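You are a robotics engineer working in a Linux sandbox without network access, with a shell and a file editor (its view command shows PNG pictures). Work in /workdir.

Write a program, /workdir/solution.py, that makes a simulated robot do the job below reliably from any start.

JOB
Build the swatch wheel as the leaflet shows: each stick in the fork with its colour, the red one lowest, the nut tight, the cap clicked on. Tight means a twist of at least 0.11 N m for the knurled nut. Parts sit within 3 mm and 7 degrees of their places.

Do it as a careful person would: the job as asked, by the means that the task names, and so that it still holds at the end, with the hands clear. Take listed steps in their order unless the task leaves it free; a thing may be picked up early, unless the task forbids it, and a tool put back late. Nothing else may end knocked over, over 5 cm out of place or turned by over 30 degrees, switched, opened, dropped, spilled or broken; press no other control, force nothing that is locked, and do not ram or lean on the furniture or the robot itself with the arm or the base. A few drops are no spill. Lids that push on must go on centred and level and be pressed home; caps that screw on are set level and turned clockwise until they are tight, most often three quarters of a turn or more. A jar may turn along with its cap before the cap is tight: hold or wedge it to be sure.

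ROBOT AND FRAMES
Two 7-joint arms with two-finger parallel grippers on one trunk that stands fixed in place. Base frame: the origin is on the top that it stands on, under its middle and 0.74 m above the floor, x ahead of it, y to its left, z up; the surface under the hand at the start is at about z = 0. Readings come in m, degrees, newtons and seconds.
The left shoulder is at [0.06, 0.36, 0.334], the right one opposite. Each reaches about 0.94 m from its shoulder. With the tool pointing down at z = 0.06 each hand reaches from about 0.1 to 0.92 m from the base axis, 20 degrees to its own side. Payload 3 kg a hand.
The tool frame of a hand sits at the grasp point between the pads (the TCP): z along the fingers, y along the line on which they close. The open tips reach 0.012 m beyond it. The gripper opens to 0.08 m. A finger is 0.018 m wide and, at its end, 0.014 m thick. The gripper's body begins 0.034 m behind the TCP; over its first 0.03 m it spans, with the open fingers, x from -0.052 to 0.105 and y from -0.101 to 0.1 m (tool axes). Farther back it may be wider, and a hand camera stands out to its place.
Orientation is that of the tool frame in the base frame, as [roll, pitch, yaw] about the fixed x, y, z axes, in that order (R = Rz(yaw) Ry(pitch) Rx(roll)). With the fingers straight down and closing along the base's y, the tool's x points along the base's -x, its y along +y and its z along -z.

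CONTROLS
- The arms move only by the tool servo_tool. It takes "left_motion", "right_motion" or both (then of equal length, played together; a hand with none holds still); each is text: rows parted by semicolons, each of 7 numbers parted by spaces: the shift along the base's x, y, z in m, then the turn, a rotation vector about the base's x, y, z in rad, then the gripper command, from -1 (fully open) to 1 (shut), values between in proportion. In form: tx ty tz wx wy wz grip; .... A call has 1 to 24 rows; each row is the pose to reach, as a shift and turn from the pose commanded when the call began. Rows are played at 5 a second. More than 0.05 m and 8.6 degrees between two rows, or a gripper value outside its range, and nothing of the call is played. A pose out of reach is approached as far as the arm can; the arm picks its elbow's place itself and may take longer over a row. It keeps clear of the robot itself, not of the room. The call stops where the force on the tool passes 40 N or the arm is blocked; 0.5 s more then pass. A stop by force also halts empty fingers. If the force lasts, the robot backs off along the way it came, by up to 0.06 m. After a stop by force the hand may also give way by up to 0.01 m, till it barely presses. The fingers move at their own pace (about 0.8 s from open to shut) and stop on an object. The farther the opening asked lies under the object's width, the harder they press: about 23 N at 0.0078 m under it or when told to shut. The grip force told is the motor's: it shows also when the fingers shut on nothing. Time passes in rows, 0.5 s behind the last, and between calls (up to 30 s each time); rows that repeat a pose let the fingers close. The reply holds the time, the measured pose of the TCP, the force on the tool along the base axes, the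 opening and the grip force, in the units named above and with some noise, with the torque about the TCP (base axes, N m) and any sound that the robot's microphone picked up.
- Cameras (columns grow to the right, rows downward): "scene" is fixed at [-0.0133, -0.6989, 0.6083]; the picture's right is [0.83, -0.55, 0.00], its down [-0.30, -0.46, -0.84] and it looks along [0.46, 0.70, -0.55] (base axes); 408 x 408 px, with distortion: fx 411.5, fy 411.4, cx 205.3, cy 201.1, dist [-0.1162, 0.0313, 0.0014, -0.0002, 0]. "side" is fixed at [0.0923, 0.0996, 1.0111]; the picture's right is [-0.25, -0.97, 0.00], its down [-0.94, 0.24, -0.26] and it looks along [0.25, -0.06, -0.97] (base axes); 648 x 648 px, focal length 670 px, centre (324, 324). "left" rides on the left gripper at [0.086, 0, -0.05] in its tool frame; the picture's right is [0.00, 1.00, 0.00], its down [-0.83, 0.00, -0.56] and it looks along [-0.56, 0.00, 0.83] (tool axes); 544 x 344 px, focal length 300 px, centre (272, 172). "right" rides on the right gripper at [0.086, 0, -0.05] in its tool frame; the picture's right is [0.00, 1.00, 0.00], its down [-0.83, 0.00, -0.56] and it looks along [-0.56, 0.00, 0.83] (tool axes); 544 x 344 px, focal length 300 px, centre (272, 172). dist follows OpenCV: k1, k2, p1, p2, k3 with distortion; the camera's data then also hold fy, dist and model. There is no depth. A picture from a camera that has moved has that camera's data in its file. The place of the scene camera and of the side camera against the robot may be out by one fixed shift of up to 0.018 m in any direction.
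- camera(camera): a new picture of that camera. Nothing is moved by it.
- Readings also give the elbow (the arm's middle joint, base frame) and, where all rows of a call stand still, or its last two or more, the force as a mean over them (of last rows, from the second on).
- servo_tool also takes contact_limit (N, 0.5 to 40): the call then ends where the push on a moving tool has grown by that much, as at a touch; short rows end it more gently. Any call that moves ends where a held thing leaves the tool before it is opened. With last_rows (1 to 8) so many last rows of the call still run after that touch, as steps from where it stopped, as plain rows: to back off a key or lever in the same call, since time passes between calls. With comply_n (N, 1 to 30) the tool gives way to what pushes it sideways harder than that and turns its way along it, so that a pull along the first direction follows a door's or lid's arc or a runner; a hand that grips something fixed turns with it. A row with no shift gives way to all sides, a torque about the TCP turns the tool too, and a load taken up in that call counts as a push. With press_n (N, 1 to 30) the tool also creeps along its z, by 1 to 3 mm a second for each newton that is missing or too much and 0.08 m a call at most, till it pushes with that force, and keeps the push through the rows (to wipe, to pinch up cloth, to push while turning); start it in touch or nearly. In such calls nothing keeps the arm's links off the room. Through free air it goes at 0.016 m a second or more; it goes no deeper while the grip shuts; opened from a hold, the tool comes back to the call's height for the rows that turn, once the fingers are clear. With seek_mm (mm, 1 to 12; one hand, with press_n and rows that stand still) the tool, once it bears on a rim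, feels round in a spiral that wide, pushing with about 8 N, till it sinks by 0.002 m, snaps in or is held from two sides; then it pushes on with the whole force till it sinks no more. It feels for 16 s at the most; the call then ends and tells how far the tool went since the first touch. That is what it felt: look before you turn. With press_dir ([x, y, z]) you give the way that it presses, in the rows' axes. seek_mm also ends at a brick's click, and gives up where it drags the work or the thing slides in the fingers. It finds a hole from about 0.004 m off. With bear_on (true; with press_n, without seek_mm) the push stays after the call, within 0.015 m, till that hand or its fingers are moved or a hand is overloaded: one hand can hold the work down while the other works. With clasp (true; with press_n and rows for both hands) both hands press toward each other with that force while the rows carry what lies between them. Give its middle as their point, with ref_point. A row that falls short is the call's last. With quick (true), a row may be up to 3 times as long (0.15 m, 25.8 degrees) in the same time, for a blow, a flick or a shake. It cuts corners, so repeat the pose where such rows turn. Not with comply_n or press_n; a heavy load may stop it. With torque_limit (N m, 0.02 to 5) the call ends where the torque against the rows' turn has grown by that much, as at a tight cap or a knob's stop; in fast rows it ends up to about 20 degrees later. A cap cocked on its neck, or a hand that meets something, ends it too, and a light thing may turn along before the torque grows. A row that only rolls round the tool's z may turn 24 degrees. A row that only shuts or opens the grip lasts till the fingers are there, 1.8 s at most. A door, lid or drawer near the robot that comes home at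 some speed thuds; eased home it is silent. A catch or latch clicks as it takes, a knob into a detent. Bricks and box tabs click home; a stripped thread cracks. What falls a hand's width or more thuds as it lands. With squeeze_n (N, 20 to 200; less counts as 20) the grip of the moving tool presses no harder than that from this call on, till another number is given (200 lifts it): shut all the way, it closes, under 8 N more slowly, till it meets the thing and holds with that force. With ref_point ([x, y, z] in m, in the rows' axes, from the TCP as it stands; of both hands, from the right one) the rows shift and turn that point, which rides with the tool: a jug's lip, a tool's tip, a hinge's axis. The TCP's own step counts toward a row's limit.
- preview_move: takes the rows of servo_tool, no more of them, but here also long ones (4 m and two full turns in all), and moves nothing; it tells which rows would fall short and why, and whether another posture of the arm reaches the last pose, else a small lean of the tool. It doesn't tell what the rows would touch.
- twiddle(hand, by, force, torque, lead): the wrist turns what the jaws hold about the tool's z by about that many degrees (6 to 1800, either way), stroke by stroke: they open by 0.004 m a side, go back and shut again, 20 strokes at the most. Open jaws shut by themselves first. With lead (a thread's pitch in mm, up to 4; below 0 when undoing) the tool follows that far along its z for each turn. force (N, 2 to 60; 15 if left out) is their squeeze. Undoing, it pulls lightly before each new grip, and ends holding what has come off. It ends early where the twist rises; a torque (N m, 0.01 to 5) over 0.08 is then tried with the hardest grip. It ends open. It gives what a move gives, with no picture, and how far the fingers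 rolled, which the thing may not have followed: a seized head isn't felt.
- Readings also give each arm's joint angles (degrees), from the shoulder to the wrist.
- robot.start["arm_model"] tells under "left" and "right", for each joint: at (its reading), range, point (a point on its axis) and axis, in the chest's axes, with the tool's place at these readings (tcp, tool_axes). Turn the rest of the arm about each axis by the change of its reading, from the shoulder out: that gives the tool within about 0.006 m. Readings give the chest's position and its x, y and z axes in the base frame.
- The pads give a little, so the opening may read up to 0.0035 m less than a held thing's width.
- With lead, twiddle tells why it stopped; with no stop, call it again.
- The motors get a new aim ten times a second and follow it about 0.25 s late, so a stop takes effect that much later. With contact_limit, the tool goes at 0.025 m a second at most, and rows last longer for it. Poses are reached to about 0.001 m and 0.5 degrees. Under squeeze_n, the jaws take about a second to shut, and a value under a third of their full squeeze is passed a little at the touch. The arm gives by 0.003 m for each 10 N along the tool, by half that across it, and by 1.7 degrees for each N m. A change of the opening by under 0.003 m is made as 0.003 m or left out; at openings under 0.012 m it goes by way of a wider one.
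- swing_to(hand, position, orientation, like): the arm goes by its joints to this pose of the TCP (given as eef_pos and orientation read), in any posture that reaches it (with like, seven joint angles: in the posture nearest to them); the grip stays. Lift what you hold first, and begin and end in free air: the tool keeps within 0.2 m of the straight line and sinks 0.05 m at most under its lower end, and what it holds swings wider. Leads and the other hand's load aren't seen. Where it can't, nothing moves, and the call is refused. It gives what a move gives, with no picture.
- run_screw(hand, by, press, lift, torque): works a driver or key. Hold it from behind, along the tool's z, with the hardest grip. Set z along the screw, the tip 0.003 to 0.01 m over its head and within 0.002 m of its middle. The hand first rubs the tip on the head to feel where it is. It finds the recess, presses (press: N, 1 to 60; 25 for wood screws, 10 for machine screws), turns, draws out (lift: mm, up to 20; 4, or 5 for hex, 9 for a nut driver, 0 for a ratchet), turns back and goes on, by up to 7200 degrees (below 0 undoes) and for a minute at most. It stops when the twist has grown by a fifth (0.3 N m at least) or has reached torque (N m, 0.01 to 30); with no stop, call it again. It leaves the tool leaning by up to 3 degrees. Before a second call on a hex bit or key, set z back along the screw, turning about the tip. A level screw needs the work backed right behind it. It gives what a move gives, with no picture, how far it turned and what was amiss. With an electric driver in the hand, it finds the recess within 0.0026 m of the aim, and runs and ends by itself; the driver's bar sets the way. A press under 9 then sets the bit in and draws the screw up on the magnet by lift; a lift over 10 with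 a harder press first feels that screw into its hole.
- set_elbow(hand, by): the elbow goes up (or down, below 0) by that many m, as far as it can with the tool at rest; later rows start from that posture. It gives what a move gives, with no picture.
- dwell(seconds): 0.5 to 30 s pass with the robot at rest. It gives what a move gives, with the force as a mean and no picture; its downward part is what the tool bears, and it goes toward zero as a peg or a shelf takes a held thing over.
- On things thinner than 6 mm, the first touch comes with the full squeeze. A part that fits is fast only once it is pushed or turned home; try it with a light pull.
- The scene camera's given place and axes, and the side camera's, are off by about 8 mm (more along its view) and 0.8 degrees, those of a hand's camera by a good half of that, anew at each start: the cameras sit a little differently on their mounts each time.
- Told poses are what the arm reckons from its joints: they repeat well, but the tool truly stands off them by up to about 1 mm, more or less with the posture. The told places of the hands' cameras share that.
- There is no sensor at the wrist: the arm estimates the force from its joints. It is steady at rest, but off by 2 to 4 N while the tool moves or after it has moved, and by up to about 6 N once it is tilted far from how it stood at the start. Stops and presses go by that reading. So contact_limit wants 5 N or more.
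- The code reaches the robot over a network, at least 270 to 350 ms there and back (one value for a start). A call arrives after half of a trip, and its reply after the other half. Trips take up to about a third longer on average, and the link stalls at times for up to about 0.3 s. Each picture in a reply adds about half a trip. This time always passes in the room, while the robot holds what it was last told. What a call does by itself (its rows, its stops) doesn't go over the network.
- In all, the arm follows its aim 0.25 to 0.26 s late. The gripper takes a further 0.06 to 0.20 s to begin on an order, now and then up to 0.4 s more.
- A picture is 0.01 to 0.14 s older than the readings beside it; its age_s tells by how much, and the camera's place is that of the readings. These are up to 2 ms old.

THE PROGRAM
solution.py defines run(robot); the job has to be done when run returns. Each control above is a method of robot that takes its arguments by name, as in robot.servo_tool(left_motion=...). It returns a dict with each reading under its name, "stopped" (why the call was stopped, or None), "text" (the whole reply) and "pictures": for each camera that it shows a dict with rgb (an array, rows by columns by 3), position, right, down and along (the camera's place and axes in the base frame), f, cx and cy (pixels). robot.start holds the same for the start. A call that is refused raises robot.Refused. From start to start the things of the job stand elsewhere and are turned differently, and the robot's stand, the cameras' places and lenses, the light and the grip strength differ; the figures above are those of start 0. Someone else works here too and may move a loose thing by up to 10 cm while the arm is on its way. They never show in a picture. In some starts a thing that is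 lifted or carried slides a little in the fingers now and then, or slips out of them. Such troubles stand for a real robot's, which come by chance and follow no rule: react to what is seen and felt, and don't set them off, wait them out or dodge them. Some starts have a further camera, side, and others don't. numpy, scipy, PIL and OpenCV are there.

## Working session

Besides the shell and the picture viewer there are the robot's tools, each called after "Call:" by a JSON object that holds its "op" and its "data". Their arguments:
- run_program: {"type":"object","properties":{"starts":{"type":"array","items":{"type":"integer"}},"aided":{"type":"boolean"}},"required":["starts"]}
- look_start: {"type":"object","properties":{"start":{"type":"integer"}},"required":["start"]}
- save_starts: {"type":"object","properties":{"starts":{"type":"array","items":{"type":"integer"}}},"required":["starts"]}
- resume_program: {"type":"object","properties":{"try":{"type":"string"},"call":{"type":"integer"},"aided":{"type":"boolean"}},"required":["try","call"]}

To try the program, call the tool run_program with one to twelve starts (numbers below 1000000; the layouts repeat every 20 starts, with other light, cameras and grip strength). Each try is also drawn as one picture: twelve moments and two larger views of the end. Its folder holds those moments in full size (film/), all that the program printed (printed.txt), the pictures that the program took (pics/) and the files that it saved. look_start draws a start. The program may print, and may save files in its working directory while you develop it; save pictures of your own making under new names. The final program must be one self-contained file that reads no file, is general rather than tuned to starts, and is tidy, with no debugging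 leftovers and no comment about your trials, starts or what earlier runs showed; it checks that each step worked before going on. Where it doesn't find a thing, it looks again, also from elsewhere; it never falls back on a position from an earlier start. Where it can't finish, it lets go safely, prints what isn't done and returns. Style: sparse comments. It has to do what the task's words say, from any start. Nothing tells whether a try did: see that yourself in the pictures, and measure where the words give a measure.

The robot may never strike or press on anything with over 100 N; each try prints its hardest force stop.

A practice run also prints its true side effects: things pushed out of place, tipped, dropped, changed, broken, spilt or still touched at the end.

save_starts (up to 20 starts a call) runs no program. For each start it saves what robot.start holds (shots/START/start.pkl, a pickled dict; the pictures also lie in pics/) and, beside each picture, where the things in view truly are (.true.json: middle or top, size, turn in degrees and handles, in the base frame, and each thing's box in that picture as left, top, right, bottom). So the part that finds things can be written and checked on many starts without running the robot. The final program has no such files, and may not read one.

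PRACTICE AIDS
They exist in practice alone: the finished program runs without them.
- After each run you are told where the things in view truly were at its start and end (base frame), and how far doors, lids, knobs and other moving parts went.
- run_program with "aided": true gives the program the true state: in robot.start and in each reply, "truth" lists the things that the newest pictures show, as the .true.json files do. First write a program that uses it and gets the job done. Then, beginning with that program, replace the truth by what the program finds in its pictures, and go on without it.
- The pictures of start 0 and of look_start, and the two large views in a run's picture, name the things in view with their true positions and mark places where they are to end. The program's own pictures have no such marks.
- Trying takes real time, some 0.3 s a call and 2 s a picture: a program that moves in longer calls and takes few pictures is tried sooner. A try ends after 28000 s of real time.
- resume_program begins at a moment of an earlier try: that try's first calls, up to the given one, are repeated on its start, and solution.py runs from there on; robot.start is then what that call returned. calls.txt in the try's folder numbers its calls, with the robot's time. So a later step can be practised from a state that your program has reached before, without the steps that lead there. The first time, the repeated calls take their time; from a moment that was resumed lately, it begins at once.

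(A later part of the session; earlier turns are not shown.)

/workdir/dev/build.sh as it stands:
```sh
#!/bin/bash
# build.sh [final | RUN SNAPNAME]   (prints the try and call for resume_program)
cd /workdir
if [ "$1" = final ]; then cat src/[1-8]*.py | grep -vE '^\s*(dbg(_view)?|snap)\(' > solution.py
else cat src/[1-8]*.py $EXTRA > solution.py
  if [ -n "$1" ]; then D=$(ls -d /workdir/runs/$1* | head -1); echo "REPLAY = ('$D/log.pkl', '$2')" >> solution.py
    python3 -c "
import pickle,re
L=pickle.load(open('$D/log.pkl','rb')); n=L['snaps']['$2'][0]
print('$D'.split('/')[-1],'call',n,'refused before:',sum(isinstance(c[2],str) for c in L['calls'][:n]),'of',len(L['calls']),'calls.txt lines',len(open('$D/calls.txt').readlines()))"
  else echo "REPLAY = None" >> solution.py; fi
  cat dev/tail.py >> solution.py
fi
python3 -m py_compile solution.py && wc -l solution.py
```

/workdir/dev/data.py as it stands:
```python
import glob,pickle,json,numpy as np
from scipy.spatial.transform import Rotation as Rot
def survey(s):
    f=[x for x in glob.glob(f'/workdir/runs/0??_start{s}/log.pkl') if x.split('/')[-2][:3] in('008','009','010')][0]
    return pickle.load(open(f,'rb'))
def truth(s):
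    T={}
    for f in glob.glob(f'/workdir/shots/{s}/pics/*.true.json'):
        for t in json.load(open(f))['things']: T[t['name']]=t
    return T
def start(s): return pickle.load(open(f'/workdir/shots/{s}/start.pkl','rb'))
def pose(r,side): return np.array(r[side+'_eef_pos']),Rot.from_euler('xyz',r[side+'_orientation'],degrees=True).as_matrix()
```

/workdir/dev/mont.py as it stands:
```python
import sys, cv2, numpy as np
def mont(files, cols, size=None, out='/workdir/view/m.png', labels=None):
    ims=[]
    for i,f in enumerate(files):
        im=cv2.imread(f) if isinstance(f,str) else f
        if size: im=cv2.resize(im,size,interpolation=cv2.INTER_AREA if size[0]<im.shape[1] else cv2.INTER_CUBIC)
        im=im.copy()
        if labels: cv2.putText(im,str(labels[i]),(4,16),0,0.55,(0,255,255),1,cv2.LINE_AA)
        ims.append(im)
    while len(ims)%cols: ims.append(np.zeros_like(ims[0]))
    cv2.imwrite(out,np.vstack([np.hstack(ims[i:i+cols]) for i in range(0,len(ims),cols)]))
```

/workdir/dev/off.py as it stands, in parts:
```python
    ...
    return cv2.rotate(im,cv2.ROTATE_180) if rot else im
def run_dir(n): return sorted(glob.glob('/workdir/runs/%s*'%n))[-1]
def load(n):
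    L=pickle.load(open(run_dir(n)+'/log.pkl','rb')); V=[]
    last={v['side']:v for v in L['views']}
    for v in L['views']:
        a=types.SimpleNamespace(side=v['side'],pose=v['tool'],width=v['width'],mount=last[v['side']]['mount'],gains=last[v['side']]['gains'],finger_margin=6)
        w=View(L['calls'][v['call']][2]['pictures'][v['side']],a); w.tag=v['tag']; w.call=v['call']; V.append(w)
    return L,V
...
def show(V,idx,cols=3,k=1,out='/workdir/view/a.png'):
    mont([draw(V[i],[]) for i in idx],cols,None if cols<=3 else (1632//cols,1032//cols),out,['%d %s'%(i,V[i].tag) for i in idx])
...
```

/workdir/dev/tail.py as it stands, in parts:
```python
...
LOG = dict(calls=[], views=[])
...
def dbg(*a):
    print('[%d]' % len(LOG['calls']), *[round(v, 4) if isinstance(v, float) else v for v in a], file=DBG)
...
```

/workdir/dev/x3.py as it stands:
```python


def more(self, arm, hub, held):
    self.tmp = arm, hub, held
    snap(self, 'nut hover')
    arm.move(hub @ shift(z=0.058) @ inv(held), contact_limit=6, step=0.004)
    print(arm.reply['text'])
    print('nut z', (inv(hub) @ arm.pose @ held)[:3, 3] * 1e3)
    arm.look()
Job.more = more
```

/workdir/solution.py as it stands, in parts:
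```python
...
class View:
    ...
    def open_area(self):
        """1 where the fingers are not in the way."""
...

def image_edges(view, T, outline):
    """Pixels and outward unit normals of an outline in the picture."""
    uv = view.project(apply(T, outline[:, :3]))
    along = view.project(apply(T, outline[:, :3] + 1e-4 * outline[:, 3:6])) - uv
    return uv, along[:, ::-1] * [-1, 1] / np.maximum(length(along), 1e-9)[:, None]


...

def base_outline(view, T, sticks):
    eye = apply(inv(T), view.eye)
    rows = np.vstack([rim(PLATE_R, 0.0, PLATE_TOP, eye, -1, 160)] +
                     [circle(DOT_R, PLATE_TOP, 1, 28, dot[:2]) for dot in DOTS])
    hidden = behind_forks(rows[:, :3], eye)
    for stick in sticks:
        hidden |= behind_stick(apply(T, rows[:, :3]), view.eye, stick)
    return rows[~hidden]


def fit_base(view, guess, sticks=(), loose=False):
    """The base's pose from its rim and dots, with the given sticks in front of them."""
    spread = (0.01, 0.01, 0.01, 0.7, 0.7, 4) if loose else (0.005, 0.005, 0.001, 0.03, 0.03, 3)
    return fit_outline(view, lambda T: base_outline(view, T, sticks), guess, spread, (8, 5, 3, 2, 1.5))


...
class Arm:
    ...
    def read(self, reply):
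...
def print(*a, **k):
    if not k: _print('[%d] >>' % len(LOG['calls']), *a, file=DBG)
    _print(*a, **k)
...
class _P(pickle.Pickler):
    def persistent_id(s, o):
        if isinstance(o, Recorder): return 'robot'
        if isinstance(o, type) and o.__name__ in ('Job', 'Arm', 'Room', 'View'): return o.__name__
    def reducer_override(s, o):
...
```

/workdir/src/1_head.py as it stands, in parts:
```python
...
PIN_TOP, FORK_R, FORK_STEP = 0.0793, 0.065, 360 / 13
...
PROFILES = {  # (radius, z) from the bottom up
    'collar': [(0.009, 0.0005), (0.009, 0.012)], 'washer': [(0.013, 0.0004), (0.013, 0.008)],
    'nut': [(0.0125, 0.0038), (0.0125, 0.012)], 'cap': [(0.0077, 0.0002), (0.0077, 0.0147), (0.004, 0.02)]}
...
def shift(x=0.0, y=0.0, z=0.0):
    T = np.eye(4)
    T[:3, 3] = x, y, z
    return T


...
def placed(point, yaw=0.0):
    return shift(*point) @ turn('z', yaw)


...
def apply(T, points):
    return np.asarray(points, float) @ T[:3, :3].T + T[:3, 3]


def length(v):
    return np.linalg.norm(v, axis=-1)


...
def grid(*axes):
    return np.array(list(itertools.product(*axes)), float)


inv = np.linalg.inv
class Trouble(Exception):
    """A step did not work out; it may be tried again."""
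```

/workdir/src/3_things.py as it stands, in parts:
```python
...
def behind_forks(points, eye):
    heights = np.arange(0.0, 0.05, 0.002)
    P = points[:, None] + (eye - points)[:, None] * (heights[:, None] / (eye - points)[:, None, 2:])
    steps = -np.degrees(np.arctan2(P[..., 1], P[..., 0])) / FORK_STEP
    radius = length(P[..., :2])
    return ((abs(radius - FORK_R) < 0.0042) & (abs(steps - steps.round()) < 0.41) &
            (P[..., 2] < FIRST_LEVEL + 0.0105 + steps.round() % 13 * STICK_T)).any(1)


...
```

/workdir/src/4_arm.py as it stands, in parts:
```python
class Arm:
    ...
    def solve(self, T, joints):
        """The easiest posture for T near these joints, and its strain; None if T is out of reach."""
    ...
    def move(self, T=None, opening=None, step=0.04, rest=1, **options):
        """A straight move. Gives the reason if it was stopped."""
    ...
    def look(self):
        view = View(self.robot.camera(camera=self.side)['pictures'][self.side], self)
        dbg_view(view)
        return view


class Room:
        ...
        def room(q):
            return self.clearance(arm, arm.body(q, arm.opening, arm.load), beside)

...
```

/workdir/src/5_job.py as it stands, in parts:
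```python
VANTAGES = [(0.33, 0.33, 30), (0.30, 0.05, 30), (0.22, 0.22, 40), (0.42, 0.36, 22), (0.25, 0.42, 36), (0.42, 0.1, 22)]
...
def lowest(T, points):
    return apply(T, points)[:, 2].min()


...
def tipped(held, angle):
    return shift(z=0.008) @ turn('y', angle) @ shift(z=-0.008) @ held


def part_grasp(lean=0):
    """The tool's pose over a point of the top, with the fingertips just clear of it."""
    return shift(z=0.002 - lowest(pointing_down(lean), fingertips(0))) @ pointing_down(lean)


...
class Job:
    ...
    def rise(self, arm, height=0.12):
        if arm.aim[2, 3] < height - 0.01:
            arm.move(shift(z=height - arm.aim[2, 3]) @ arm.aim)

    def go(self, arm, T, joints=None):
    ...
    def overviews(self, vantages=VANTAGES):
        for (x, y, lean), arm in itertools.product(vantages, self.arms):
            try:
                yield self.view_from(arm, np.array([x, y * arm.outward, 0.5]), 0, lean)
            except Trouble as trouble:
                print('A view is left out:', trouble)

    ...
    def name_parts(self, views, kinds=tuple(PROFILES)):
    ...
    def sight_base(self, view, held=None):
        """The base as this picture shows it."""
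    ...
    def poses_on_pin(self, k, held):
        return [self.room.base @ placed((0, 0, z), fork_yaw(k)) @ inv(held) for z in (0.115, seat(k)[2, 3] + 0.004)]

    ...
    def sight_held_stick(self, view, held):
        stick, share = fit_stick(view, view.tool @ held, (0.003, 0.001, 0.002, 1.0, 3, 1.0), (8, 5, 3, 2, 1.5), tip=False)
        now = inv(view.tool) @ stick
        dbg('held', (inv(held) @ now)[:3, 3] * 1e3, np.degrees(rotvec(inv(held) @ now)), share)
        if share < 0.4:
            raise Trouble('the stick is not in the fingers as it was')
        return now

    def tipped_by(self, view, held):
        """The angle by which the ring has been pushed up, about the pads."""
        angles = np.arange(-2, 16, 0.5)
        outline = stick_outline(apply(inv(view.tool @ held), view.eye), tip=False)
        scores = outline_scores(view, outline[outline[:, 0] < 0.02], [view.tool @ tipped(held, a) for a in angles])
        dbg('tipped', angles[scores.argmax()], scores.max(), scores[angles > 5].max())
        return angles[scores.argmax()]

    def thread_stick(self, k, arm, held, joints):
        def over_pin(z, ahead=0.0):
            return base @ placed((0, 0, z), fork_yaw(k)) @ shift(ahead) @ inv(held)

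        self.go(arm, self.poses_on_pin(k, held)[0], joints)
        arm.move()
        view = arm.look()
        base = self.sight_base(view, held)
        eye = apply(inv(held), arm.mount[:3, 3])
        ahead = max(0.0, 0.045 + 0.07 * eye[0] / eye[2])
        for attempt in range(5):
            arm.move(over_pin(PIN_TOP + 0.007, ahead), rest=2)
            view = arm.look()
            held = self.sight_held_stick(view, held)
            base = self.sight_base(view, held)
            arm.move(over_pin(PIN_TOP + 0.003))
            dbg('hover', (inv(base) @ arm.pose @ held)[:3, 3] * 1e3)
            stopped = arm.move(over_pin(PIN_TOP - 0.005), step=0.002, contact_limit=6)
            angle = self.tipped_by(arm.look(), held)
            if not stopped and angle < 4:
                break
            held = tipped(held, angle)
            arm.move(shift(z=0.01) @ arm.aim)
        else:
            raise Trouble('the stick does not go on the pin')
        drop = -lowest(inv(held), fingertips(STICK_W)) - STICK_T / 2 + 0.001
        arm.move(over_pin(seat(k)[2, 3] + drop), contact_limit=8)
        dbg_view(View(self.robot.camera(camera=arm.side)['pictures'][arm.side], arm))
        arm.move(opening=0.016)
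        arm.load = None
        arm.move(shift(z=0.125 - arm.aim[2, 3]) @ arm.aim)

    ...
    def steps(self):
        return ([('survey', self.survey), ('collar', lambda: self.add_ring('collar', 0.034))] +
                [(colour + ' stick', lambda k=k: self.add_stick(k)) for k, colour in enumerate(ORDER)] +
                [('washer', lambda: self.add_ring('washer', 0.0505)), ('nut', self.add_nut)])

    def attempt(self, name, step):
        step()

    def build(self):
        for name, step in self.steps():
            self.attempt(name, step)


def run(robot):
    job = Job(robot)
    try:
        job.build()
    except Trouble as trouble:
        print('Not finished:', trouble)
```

```bash
cd /workdir/dev; cat > replay.py <<'E'
import pickle,glob,types,os
def replay(run,patch=None,src=None):
    d=sorted(glob.glob('/workdir/runs/%s*'%run))[-1]; L=pickle.load(open(d+'/log.pkl','rb'))
    g={'__name__':'sol'}; exec(compile(open(src or d+'/solution.py').read(),'sol','exec'),g)
    class R:
        class Refused(Exception): pass
        start=L['start']; i=0
        def __getattr__(s,name):
            def call(**kw):
                nm,_,r=L['calls'][R.i]; R.i+=1; assert nm==name,(R.i,nm,name)
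                if isinstance(r,str): raise R.Refused(r)
                return r
            return call
    if patch: patch(g)
    os.chdir('/tmp'); g['run'](R()); return g
E
python3 - <<'E'
from replay import *
import numpy as np
def patch(g):
    f=g['fit_base']
    def fb(view,guess,sticks=(),loose=False):
        r=f(view,guess,sticks,loose)
        if r[1]==0 and len(sticks):
            o=g['base_outline'](view,guess,sticks); print(len(o),sticks,guess,np.isnan(o).any()); uv,n=g['image_edges'](view,guess,o); print(uv[:5],n[:5], g['sample'](view.open_area(),uv).sum())
        return r
    g['fit_base']=fb
replay('021',patch)
E
```

```text
141 [array([[-1.  ,  0.01,  0.  ,  0.32],
       [-0.01, -1.  , -0.  , -0.  ],
       [ 0.  , -0.  ,  1.  ,  0.08],
       [ 0.  ,  0.  ,  0.  ,  1.  ]])] [[-1.    0.01  0.    0.32]
 [-0.01 -1.    0.    0.  ]
 [ 0.    0.    1.    0.  ]
 [ 0.    0.    0.    1.  ]] False
[[293.7  217.05]
 [299.38 216.31]
 [355.82 200.32]
 [415.6  162.21]
 [498.82  -1.49]] [[0.12 0.99]
 [0.14 0.99]
 [0.4  0.92]
 [0.66 0.75]
 [0.99 0.11]] 9.90625
Not finished: the base is not where it was
calls 107 views 30 cpu 17
```

```bash
cd /workdir; python3 - <<'E'
p='src/3_things.py'; s=open(p).read()
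s=s.replace("(abs(steps - steps.round()) < 0.41)","(abs(steps - steps.round()) < 0.35)")
open(p,'w').write(s)
p='src/5_job.py'; s=open(p).read()
a=s.index("        self.go(arm, self.poses_on_pin(k, held)[0], joints)"); b=s.index("        drop = -lowest(")
s=s[:a]+'''        self.go(arm, self.poses_on_pin(k, held)[0], joints)
        eye = apply(inv(held), arm.mount[:3, 3])
        ahead = max(0.0, 0.045 + 0.07 * eye[0] / eye[2])
        for offset in (0, 0, 0.0009, -0.0009, 0.0016, -0.0016):
            arm.move(self.poses_on_pin(k, held)[0])
            base = self.sight_base(arm.look(), held)
            arm.move(over_pin(PIN_TOP + 0.007, ahead), rest=2)
            held = self.sight_held_stick(arm.look(), held)
            arm.move(over_pin(PIN_TOP + 0.003, offset))
            dbg('hover', (inv(base) @ arm.pose @ held)[:3, 3] * 1e3)
            stopped = arm.move(over_pin(PIN_TOP - 0.005, offset), step=0.002, contact_limit=6)
            angle = self.tipped_by(arm.look(), held)
            if not stopped and angle < 4:
                break
            arm.move(shift(z=0.012) @ arm.aim, rest=0)
            held = tipped(held, angle)
        else:
            raise Trouble('the stick does not go on the pin')
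'''+s[b:]
open(p,'w').write(s)
E
EXTRA=dev/x3.py dev/build.sh
```

```text
1383 solution.py
```

Call:
{"op": "run_program", "data": {"starts": [0]}}

```text
start 0: the program ran to its end; ended at 117 s after 69 calls; force stops 0; side effects: none; picture: runs/022_start0/film.png
truly, at the start (base frame, m): hub collar middle [0.475, 0.249, 0.006], turned -8.0 degrees; red display stick middle [0.335, 0.25, 0.018], turned 20.0 degrees; orange display stick middle [0.39, -0.196, 0.018], turned -2.0 degrees; yellow display stick middle [0.301, 0.34, 0.018], turned 20.0 degrees; green display stick middle [0.357, 0.19, 0.018], turned 20.0 degrees; teal display stick middle [0.387, -0.26, 0.018], turned -2.0 degrees; blue display stick middle [0.324, 0.28, 0.018], turned 20.0 degrees; purple display stick middle [0.392, -0.164, 0.018], turned -2.0 degrees; pink display stick middle [0.385, -0.324, 0.018], turned -2.0 degrees; white display stick middle [0.346, 0.22, 0.018], turned 20.0 degrees; beige display stick middle [0.389, -0.228, 0.018], turned -2.0 degrees; brown display stick middle [0.313, 0.31, 0.018], turned 20.0 degrees; grey display stick middle [0.368, 0.16, 0.018], turned 20.0 degrees; black display stick middle [0.386, -0.292, 0.018], turned -2.0 degrees; hub washer middle [0.139, 0.234, 0.004], turned 62.0 degrees; knurled nut middle [0.35, -0.38, 0.006], turned -147.0 degrees
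truly, at the end (base frame, m): hub collar middle [0.555, 0.251, 0.006], turned -9.0 degrees; red display stick middle [0.335, 0.25, 0.018], turned 20.0 degrees; orange display stick middle [0.39, -0.196, 0.018], turned -2.0 degrees; yellow display stick middle [0.301, 0.34, 0.018], turned 20.0 degrees; green display stick middle [0.357, 0.19, 0.018], turned 20.0 degrees; teal display stick middle [0.387, -0.26, 0.018], turned -2.0 degrees; blue display stick middle [0.324, 0.28, 0.018], turned 20.0 degrees; purple display stick middle [0.392, -0.164, 0.018], turned -2.0 degrees; pink display stick middle [0.385, -0.324, 0.018], turned -2.0 degrees; white display stick middle [0.346, 0.22, 0.018], turned 20.0 degrees; beige display stick middle [0.389, -0.228, 0.018], turned -2.0 degrees; brown display stick middle [0.313, 0.31, 0.018], turned 20.0 degrees; grey display stick middle [0.368, 0.16, 0.018], turned 20.0 degrees; black display stick middle [0.386, -0.292, 0.018], turned -2.0 degrees; hub washer middle [0.139, 0.234, 0.004], turned 62.0 degrees; knurled nut middle [0.35, -0.38, 0.006], turned -147.0 degrees
Not finished: the collar is not where it was
calls 69 views 20 cpu 16
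```

```bash
cd /workdir; tail -12 runs/022_start0/dbg.txt | cut -c1-170; cd dev; python3 -c "
from off import *
L,V=load('022'); show(V,range(len(V)-3,len(V)))"
```

```text
[64] leaflet [ 0.51 -0.01  0.  ] 2.0
[64] found {'yellow': array([249.02, 319.53,  16.88]), 'white': array([293.69, 199.48,  17.03]), 'blue': array([271.3 , 259.43,  16.83]), 'red': array([282.49, 229.5 ,  1
[64] ==== STEP collar
[64] PLAN collar left 340 0 [ 15.25   7.17   0.   147.38   0.    25.45  -4.75]
[65]   l [492.8 241.7 118.9] w 0.0799 F [2.4 1.  1. ] q [ 18.2   7.1  -2.8 147.5   1.3  25.3  -5.8] 
[66]   l [492.9 241.9 118.7] w 0.0323 F [2.7 0.9 1.1] q [ 18.2   7.2  -2.9 147.5   1.2  25.3  -5.9] 
[67] view 18 take_part
[67] part collar [473.69 248.57   0.02] [-0.55 -0.09  0.02] 0.7424
[68]   l [473.5 248.6  44. ] w 0.0323 F [-1.3  0.9  1. ] q [ 15.1  18.2   0.1 149.4   0.7  12.3  -5.7] 
[69] view 19 take_part
[69] part collar [475.69 247.78  -0.01] [ 2.   -0.79 -0.03] 0.0564
[69] >> Not finished: the collar is not where it was
```

View /workdir/view/a.png

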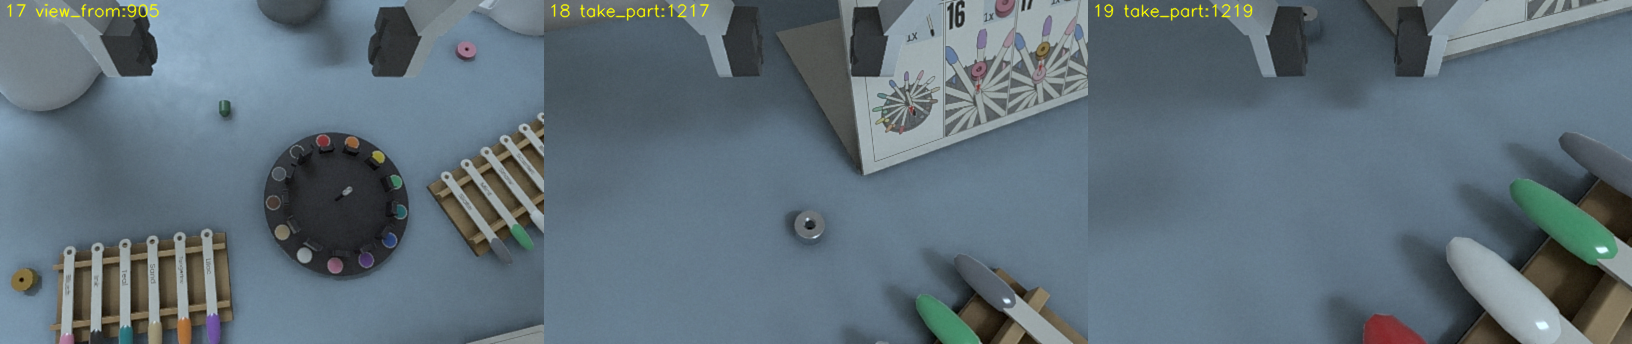

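```bash
cd /workdir; python3 - <<'E'
p='src/5_job.py'; s=open(p).read()
s=s.replace('''    def attempt(self, name, step):
        step()
''','''    def attempt(self, name, step):
        for _ in range(3):
            try:
                return step()
            except Trouble as trouble:
                print('Trying the %s again: %s' % (name, trouble))
                for arm in self.arms:
                    arm.move(opening=min(0.08, arm.width + 0.01))
                    self.rise(arm)
                if name in PROFILES:
                    self.name_parts(list(self.overviews(VANTAGES[:3])), [name])
        raise Trouble('gave up')
''')
open(p,'w').write(s)
E
EXTRA=dev/x3.py dev/build.sh
```

```text
1393 solution.py
```

Call:
{"op": "run_program", "data": {"starts": [0]}}

```text
start 0: the program ran to its end; ended at 753 s after 479 calls; force stops 0; side effects: none; picture: runs/023_start0/film.png
truly, at the start (base frame, m): hub collar middle [0.475, 0.249, 0.006], turned -8.0 degrees; red display stick middle [0.335, 0.25, 0.018], turned 20.0 degrees; orange display stick middle [0.39, -0.196, 0.018], turned -2.0 degrees; yellow display stick middle [0.301, 0.34, 0.018], turned 20.0 degrees; green display stick middle [0.357, 0.19, 0.018], turned 20.0 degrees; teal display stick middle [0.387, -0.26, 0.018], turned -2.0 degrees; blue display stick middle [0.324, 0.28, 0.018], turned 20.0 degrees; purple display stick middle [0.392, -0.164, 0.018], turned -2.0 degrees; pink display stick middle [0.385, -0.324, 0.018], turned -2.0 degrees; white display stick middle [0.346, 0.22, 0.018], turned 20.0 degrees; beige display stick middle [0.389, -0.228, 0.018], turned -2.0 degrees; brown display stick middle [0.313, 0.31, 0.018], turned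 20.0 degrees; grey display stick middle [0.368, 0.16, 0.018], turned 20.0 degrees; black display stick middle [0.386, -0.292, 0.018], turned -2.0 degrees; hub washer middle [0.139, 0.234, 0.004], turned 62.0 degrees; knurled nut middle [0.35, -0.38, 0.006], turned -147.0 degrees
truly, at the end (base frame, m): hub collar middle [0.32, 0.0, 0.018], turned 13.0 degrees; red display stick middle [0.265, 0.0, 0.026], turned 180.0 degrees; orange display stick middle [0.27, 0.025, 0.028], turned 152.0 degrees; yellow display stick middle [0.289, 0.046, 0.031], turned 125.0 degrees; green display stick middle [0.314, 0.056, 0.033], turned 97.0 degrees; teal display stick middle [0.339, 0.053, 0.035], turned 69.0 degrees; blue display stick middle [0.361, 0.037, 0.037], turned 42.0 degrees; purple display stick middle [0.374, 0.013, 0.039], turned 14.0 degrees; pink display stick middle [0.374, -0.014, 0.041], turned -14.0 degrees; white display stick middle [0.362, -0.037, 0.043], turned -41.0 degrees; beige display stick middle [0.34, -0.052, 0.045], turned -69.0 degrees; brown display stick middle [0.313, -0.056, 0.047], turned -97.0 degrees; grey display stick middle [0.288, -0.046, 0.049], turned -124.0 degrees; black display stick middle [0.271, -0.026, 0.051], turned -152.0 degrees; hub washer middle [0.139, 0.234, 0.004], turned 62.0 degrees; knurled nut middle [0.35, -0.38, 0.006], turned -147.0 degrees
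Trying the washer again: the fingers met something beside the washer
Trying the washer again: the fingers met something beside the washer
Trying the washer again: the fingers met something beside the washer
Not finished: gave up
calls 479 views 139 cpu 41
```

```bash
cd /workdir; grep -A22 "STEP washer" runs/023_start0/dbg.txt | cut -c1-330; grep -E "hover|tipped" runs/023_start0/dbg.txt | cut -c1-60 | awk '{$1="";printf "%s |", $0} /tipped/{print ""}'; cd dev; python3 -c "
from off import *
L,V=load('023'); i=[i for i,v in enumerate(V) if v.tag.startswith('take_part')][2:5]; show(V,i)
for c in L['calls'][-4:]: print(c[0], c[2]['text'][:400] if not isinstance(c[2],str) else c[2])
print([c[2]['stopped'] for c in L['calls'] if not isinstance(c[2],str) and c[2].get('stopped')])"
```

```text
[376] ==== STEP washer
[376] PLAN washer left 340 30 [ 28.58  -9.42  12.56 170.8   16.37  48.1    6.28]
[377]   l [204.9 209.9  97.7] w 0.0162 F [ 0.6 -0.2 -0.3] q [ 27.9  -9.5  13.4 170.9  16.5  48.1   6.6] 
[378]   l [205.  209.8  97.6] w 0.0403 F [ 0.7 -0.3 -0.2] q [ 27.9  -9.4  13.3 170.8  16.4  48.1   6.5] 
[379] view 115 take_part
[379] part washer [138.48 233.89  -0.04] [-0.81  0.42 -0.03] 0.8919
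[380]   l [153.  229.1  43.2] w 0.0403 F [0.8 2.  0.2] q [-31.6 -45.6 103.6 171.5  75.1  69.4 -28.4] 
[381] view 116 take_part
[381] part washer [138.79 235.31  -0.16] [ 0.31  1.42 -0.12] 0.859
[382]   l [147.8 231.5  34.5] w 0.0403 F [2.7 2.6 1.8] q [-33.  -45.3 106.9 171.5  77.6  68.3 -29.2] 
[382] >> Trying the washer again: the fingers met something beside the washer
[383]   l [147.8 231.5  34.4] w 0.0502 F [2.7 2.7 1.8] q [-33.  -45.3 106.9 171.5  77.6  68.3 -29.2] 
[384]   l [148.  231.5 119.3] w 0.0502 F [-0.1  0.1  0.7] q [-14.9 -86.7  88.4 173.8  73.1 112.9 -31.4] 
[385]   r [ 280.  -419.9  700.1] w 0.0261 F [1.6 0.2 1.6] q [-13.3 -39.7  -0.8  97.   -0.5 122.7 -59.4] 
[386]   l [266.5 282.3 280.7] w 0.0502 F [0.5 1.3 1.7] q [ 17.6 -35.6  -0.1 158.    3.4  88.8 -12.3] 
[387]   l [384.1 333.9 402.9] w 0.0502 F [ 3.   1.  -1.2] q [  4.3 -21.6  -0.8 128.4   1.6 103.    3.6] 
[388]   l [383.9 333.7 402.7] w 0.0799 F [ 3.1  0.9 -1.2] q [  4.3 -21.6  -0.8 128.5   1.6 103.    3.6] 
[389] view 117 view_from
[390]   l [279.4 420.  699.8] w 0.0799 F [-0.1  0.5 -0.5] q [-13.2 -39.8  -0.9  97.   -0.5 122.7 -59.4] 
[391]   r [ 379.9 -334.5  413.9] w 0.0261 F [ 0.2 -3.3  0.6] q [  3.3 -22.4   0.1 127.5   1.7 104.9   3.6] 
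[392]   r [ 379.9 -334.6  413.9] w 0.0799 F [ 0.3 -3.3  0.5] q [  3.2 -22.5   0.1 127.6   1.7 104.8   3.5] 
[393] view 118 view_from
[394]   r [ 279.9 -420.3  700.3] w 0.0799 F [ 0.8 -2.6 -2. ] q [-13.3 -39.6  -0.8  96.8  -0.5 122.8 -59.4] 
 hover [ 0.62 0.19 82.3 ] | tipped -1.0 0.506 0.0929 |
 hover [-0.1 0.04 81.81] | tipped -1.0 0.5862 0.14 |
 hover [ 0.11 0.12 82.55] | tipped 0.0 0.6179 0.1926 |
 hover [-0.26 -0.14 82.38] | tipped -0.5 0.6264 0.2684 |
 hover [-0.17 0.06 82.59] | tipped -0.5 0.5911 0.2494 |
 hover [-0.02 0.03 82.41] | tipped 0.0 0.6179 0.2319 |
 hover [ 0.08 0.52 82.67] | tipped 0.5 0.5622 0.3241 |
 hover [ 0.25 -0.46 82.74] | tipped -0.5 0.6725 0.273 |
 hover [-0.45 0.17 82.55] | tipped -0.5 0.4223 0.3245 |
 hover [ 0.1 0.17 81.61] | tipped -0.5 0.522 0.1029 |
 hover [-0.18 0.03 82.48] | tipped -2.0 0.419 0.1756 |
 hover [ 0.25 -0.27 82.35] | tipped -0.5 0.4758 0.098 |
 hover [-0.39 0.12 82.12] | tipped -0.5 0.3314 0.1031 |
swing_to time: 748.2
left_eef_pos: [0.2798, 0.42, 0.6998]
left_orientation: [-180.0, 0.1, 134.8]
left_contact_force: [2.1, 0.4, -0.6]
left_ft_torque: [-0.06, 0.22, -0.08]
left_gripper_width: 0.0799
left_gripper_force: 0.1
left_joint angles: [-13.2, -39.7, -0.8, 97.0, -0.5, 122.7, -59.3]
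left_elbow: [-0.0751, 0.329, 0.6302]
right_eef_pos: [0.2798, -0.4196, 0.6996]
right_orientation: [179.8, 0.1, -135.1]
rig
swing_to time: 751.1
left_eef_pos: [0.2801, 0.4199, 0.6997]
left_orientation: [-179.9, 0.0, 134.9]
left_contact_force: [2.2, 0.9, -0.7]
left_ft_torque: [-0.12, 0.22, -0.06]
left_gripper_width: 0.0799
left_gripper_force: 0.1
left_joint angles: [-13.2, -39.7, -0.8, 97.0, -0.6, 122.8, -59.3]
left_elbow: [-0.075, 0.3299, 0.6301]
right_eef_pos: [0.2539, -0.2243, 0.4066]
right_orientation: [-179.5, -40.0, 179.8]
servo_tool time: 752.3
left_eef_pos: [0.2801, 0.4199, 0.6997]
left_orientation: [-179.9, 0.0, 134.9]
left_contact_force: [2.2, 0.9, -0.7]
left_mean force: [2.19, 0.83, -0.78]
left_ft_torque: [-0.11, 0.23, -0.06]
left_gripper_width: 0.0799
left_gripper_force: 0.1
left_joint angles: [-13.2, -39.7, -0.8, 97.0, -0.6, 122.8, -59.3]
left_elbow: [-0.075, 0.3299, 0.6301]
right_eef_pos: [0.2541, -0.2245, 0.4069]
righ
camera taken
[]
```

View /workdir/view/a.png

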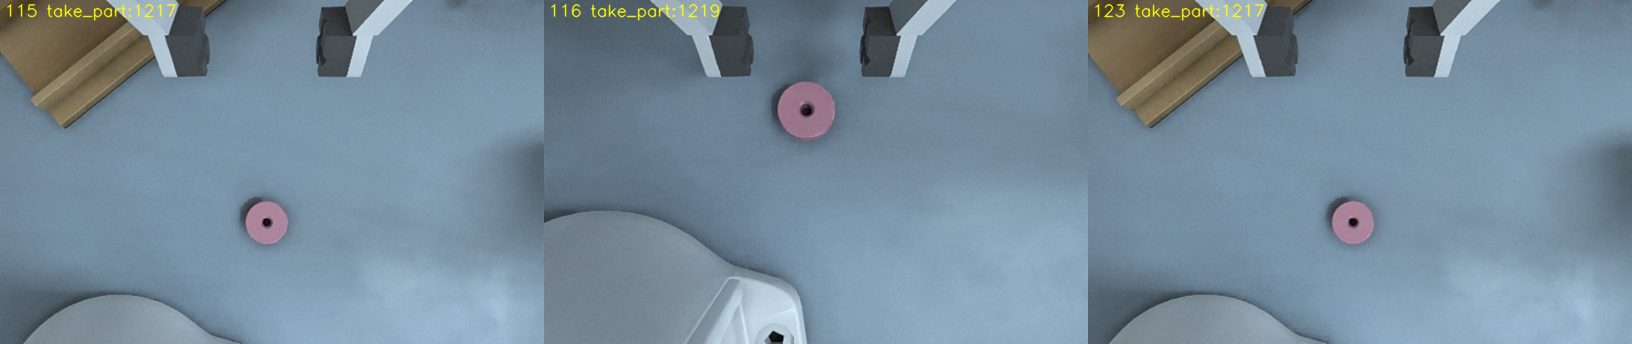

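```bash
cd /workdir; cat > dev/x2.py <<'E'


def explore(self):
    self.room.leaflet = placed((0.51, 0, 0), 4)
    L, R = self.arms
    for arm in self.arms:
        arm.move(shift(-0.03, 0, 0.39 - arm.aim[2, 3]) @ arm.aim)
    LOG['probe'] = []
    arm = L
    arm.move(opening=0.04)
    for name, c, azs, d0 in (('own', (0.06, 0.36), (-60, -20), 0.33), ('other', (0.06, -0.36), (35, 70), 0.31), ('post', (0, 0), (0, 45, -45), 0.29)):
        for az in azs:
            u = np.array([np.cos(np.radians(az)), np.sin(np.radians(az)), 0])
            for yaw, lean in ((0, 0), (0, 20), (0, 38), (90, 0), (-90, 0), (180, 0), (180, -22), (50, 30), (-50, 30)):
                G = placed(np.r_[c, 0] + d0 * u, az + yaw) @ part_grasp(lean)
                T = shift(z=0.12) @ G
                try:
                    self.go(arm, T)
                except Trouble as e:
                    continue
                rows = '; '.join('%f %f -0.12 0 0 0 0' % tuple(-u[:2] * 0.01 * k) for k in range(24))
                text = self.robot.preview_move(left_motion=rows)['text']
                LOG['probe'].append((name, az, yaw, lean, G, u, d0, arm.joints, text))
Job.build = explore
E
EXTRA=dev/x2.py dev/build.sh
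```

```text
1407 solution.py
```

Call:
{"op": "run_program", "data": {"starts": [0]}}

```text
start 0: the program ran to its end; ended at 191 s after 101 calls; force stops 0; side effects: none; picture: runs/024_start0/film.png
truly, at the start (base frame, m): hub collar middle [0.475, 0.249, 0.006], turned -8.0 degrees; red display stick middle [0.335, 0.25, 0.018], turned 20.0 degrees; orange display stick middle [0.39, -0.196, 0.018], turned -2.0 degrees; yellow display stick middle [0.301, 0.34, 0.018], turned 20.0 degrees; green display stick middle [0.357, 0.19, 0.018], turned 20.0 degrees; teal display stick middle [0.387, -0.26, 0.018], turned -2.0 degrees; blue display stick middle [0.324, 0.28, 0.018], turned 20.0 degrees; purple display stick middle [0.392, -0.164, 0.018], turned -2.0 degrees; pink display stick middle [0.385, -0.324, 0.018], turned -2.0 degrees; white display stick middle [0.346, 0.22, 0.018], turned 20.0 degrees; beige display stick middle [0.389, -0.228, 0.018], turned -2.0 degrees; brown display stick middle [0.313, 0.31, 0.018], turned 20.0 degrees; grey display stick middle [0.368, 0.16, 0.018], turned 20.0 degrees; black display stick middle [0.386, -0.292, 0.018], turned -2.0 degrees; hub washer middle [0.139, 0.234, 0.004], turned 62.0 degrees; knurled nut middle [0.35, -0.38, 0.006], turned -147.0 degrees
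truly, at the end (base frame, m): hub collar middle [0.475, 0.249, 0.006], turned -8.0 degrees; red display stick middle [0.335, 0.25, 0.018], turned 20.0 degrees; orange display stick middle [0.39, -0.196, 0.018], turned -2.0 degrees; yellow display stick middle [0.301, 0.34, 0.018], turned 20.0 degrees; green display stick middle [0.357, 0.19, 0.018], turned 20.0 degrees; teal display stick middle [0.387, -0.26, 0.018], turned -2.0 degrees; blue display stick middle [0.324, 0.28, 0.018], turned 20.0 degrees; purple display stick middle [0.392, -0.164, 0.018], turned -2.0 degrees; pink display stick middle [0.385, -0.324, 0.018], turned -2.0 degrees; white display stick middle [0.346, 0.22, 0.018], turned 20.0 degrees; beige display stick middle [0.389, -0.228, 0.018], turned -2.0 degrees; brown display stick middle [0.313, 0.31, 0.018], turned 20.0 degrees; grey display stick middle [0.368, 0.16, 0.018], turned 20.0 degrees; black display stick middle [0.386, -0.292, 0.018], turned -2.0 degrees; hub washer middle [0.139, 0.234, 0.004], turned 62.0 degrees; knurled nut middle [0.35, -0.38, 0.006], turned -147.0 degrees
calls 101 views 0 cpu 2
```

```bash
cd /workdir/dev; cat > t18.py <<'E'
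from off import *
import re
L=pickle.load(open(run_dir('024')+'/log.pkl','rb'))
job=Job(types.SimpleNamespace(start=L['start'])); arm=job.arms[0]; print(arm.limits.T)
for name,az,yaw,lean,G,u,d0,q,text in L['probe']:
    m=re.search(r'row (\d+): ([^;]*)',text)
    n=int(m.group(1))-1 if m else 24
    T=shift(*(-u*.01*n))@G; c=np.array({'own':(.06,.36),'other':(.06,-.36),'post':(0,0)}[name])
    r=None
    for j in range(n+1):
        r2=arm.solve(shift(*(-u*.01*j))@G,q if r is None else r[0])
        if r2 is None: break
        r=r2
    d=lambda P:(lambda Q:'%3.0f@%3.0f'%((length(Q[:,:2]-c)*1e3).min(),Q[length(Q[:,:2]-c).argmin(),2]*1e3))(apply(T,P))
    print('%5s %3d %3d %3d d=%3.0f'%(name,az,yaw,lean,(d0-.01*n)*1e3),'body',d(grid((-.018,.018),np.linspace(-.1,.1,9),[-.035,-.1])),'cam',d(grid([.105],(-.02,.02),[-.068])),'wrist',d(grid([0],[0],(-.13,-.2,-.25))),'q4 %.0f q6 %.0f%s'%(r[0][3],r[0][5],'' if r2 else ' mine:%d'%((d0-.01*j)*1e3)) if r else '',m.group(2)[:50] if m else text[:40])
E
python3 t18.py
```

```text
[[-164.  -99. -164.    6. -164.  -33. -209.]
 [ 164.   99.  164.  174.  164.  179.  119.]]
  own -60   0   0 d=210 body 192@114 cam 107@ 82 wrist 210@264 q4 170 q6 -23 mine:230 the arm would meet the robot's body
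  own -60   0  20 d=190 body 185@ 55 cam 116@116 wrist 234@139 q4 169 q6 50 the arm would meet the robot's body
  own -60   0  38 d=140 body 147@ 56 cam 101@135 wrist 220@119 q4 171 q6 34 mine:140 the arm would meet the robot's body
  own -60  90   0 d=200 body 102@114 cam 208@ 82 wrist 200@144 q4 171 q6 -9 mine:270 the arm would meet the robot's body
  own -60 -90   0 d=200 body 102@ 49 cam 208@ 82 wrist 200@144 q4 170 q6 -23 mine:230 joint 4, 6 at its end (1 is at the shoulder)
  own -60 180   0 d=150 body 132@ 49 cam 256@ 82 wrist 150@144 q4 170 q6 -23 mine:230 the arm would meet the robot's body
  own -60 180 -22 d=170 body 166@ 56 cam 294@ 40 wrist 219@137 q4 170 q6 20 mine:210 joint 4, 7 at its end (1 is at the shoulder)
  own -60  50  30 d=150 body  99@ 56 cam 103@128 wrist 198@129 q4 171 q6 63 mine:150 the arm would meet the robot's body
  own -60 -50  30 d=150 body  99@ 56 cam 103@128 wrist 198@129 q4 171 q6 63 mine:150 the arm would meet the robot's body
  own -20   0   0 d=200 body 182@ 49 cam  97@ 82 wrist 200@144 q4 170 q6 -23 mine:230 joint 4, 6 at its end (1 is at the shoulder)
  own -20   0  20 d=170 body 165@ 55 cam  97@116 wrist 214@139 q4 171 q6 57 the arm would meet the robot's body
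  own -20   0  38 d=140 body 147@ 56 cam 101@135 wrist 220@119 q4 167 q6 56 the arm would meet the robot's body
  own -20  90   0 d=200 body 102@ 49 cam 208@ 82 wrist 200@144 q4 171 q6 -9 mine:270 the arm would meet the robot's body
  own -20 -90   0 d=200 body 102@ 49 cam 208@ 82 wrist 200@144 q4 170 q6 -23 mine:230 the arm would meet the robot's body
  own -20 180   0 d=150 body 132@ 49 cam 256@ 82 wrist 150@144 q4 171 q6 -9 mine:270 the arm would meet the robot's body
  own -20 180 -22 d=170 body 166@ 56 cam 294@ 40 wrist 219@137 q4 170 q6 64 joint 4, 7 at its end (1 is at the shoulder)
  own -20  50  30 d=140 body  92@ 56 cam  93@128 wrist 188@129 q4 171 q6 63 mine:150 the arm would meet the robot's body
  own -20 -50  30 d=150 body  99@ 56 cam 103@128 wrist 198@129 q4 171 q6 63 mine:150 the arm would meet the robot's body
other  35   0   0 d=210 body 192@ 49 cam 107@ 82 wrist 210@214 q4 108 q6 30 the arm would meet the robot's body
other  35   0  20 d=180 body 175@ 55 cam 106@116 wrist 224@139 q4 109 q6 25 the arm would meet the robot's body
other  35   0  38 d=140 body 147@ 56 cam 101@135 wrist 220@119 q4 105 q6 28 the arm would meet the robot's body
other  35  90   0 d=200 body 102@ 49 cam 208@ 82 wrist 200@144 q4 107 q6 30 the arm would meet the robot's body
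other  35 -90   0 d=200 body 102@114 cam 208@ 82 wrist 200@144 q4 107 q6 30 the arm would meet the robot's body
other  35 180   0 d=150 body 132@ 49 cam 256@ 82 wrist 150@144 q4 103 q6 33 the arm would meet the robot's body
other  35 180 -22 d=130 body 126@ 56 cam 254@ 40 wrist 179@137 q4 105 q6 24 the arm would meet the robot's body
other  35  50  30 d=160 body 107@ 56 cam 112@128 wrist 208@129 q4 114 q6 -11 the arm would meet the other arm
other  35 -50  30 d=140 body  92@ 56 cam  93@128 wrist 188@129 q4 85 q6 60 the arm would meet the robot's body
other  70   0   0 d=210 body 192@ 49 cam 107@ 82 wrist 210@144 q4 129 q6 20 the arm would meet the robot's body
other  70   0  20 d=180 body 175@ 55 cam 106@116 wrist 224@139 q4 129 q6 -3 the arm would meet the robot's body
other  70   0  38 d=140 body 147@ 56 cam 101@135 wrist 220@119 q4 116 q6 19 the arm would meet the robot's body
other  70  90   0 d=200 body 102@ 49 cam 208@ 82 wrist 200@144 q4 127 q6 20 the arm would meet the robot's body
other  70 -90   0 d=200 body 102@ 49 cam 208@ 82 wrist 200@144 q4 127 q6 20 the arm would meet the robot's body
other  70 180   0 d=150 body 132@ 49 cam 256@ 82 wrist 150@144 q4 118 q6 25 the arm would meet the robot's body
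other  70 180 -22 d=130 body 126@ 56 cam 254@ 40 wrist 179@137 q4 125 q6 -3 the arm would meet the robot's body
other  70  50  30 d=140 body  92@ 56 cam  93@128 wrist 188@129 q4 115 q6 9 the arm would meet the robot's body
other  70 -50  30 d=140 body  92@ 56 cam  93@128 wrist 188@129 q4 116 q6 28 the arm would meet the robot's body
 post   0   0   0 d=130 body 112@114 cam  32@ 82 wrist 130@144 q4 158 q6 2 the arm would meet the robot's body
 post   0   0  20 d= 90 body  85@ 55 cam  25@116 wrist 134@139 q4 152 q6 19 the arm would meet the robot's body
 post   0   0  38 d= 50 body  57@ 56 cam  22@135 wrist 130@119 q4 149 q6 38 every row is in reach
 post   0  90   0 d=140 body  44@114 cam 159@ 82 wrist 140@144 q4 158 q6 2 the arm would meet the robot's body
 post   0 -90   0 d=140 body  44@114 cam 159@ 82 wrist 140@144 q4 158 q6 2 the arm would meet the robot's body
 post   0 180   0 d= 80 body  62@ 49 cam 186@ 82 wrist  80@144 q4 159 q6 1 the arm would meet the robot's body
 post   0 180 -22 d= 60 body  56@ 56 cam 184@ 40 wrist 109@137 q4 152 q6 20 the arm would meet the robot's body
 post   0  50  30 d= 70 body  47@ 56 cam  36@128 wrist 122@129 q4 152 q6 25 the arm would meet the robot's body
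 post   0 -50  30 d= 70 body  47@ 56 cam  36@128 wrist 122@129 q4 143 q6 41 the arm would meet the robot's body
 post  45 -50  30 d= 70 body  47@ 56 cam  36@128 wrist 122@129 q4 156 q6 89 the arm would meet the robot's body
 post -45  50  30 d= 70 body  47@ 56 cam  36@128 wrist 122@129 q4 144 q6 28 the arm would meet the robot's body
```

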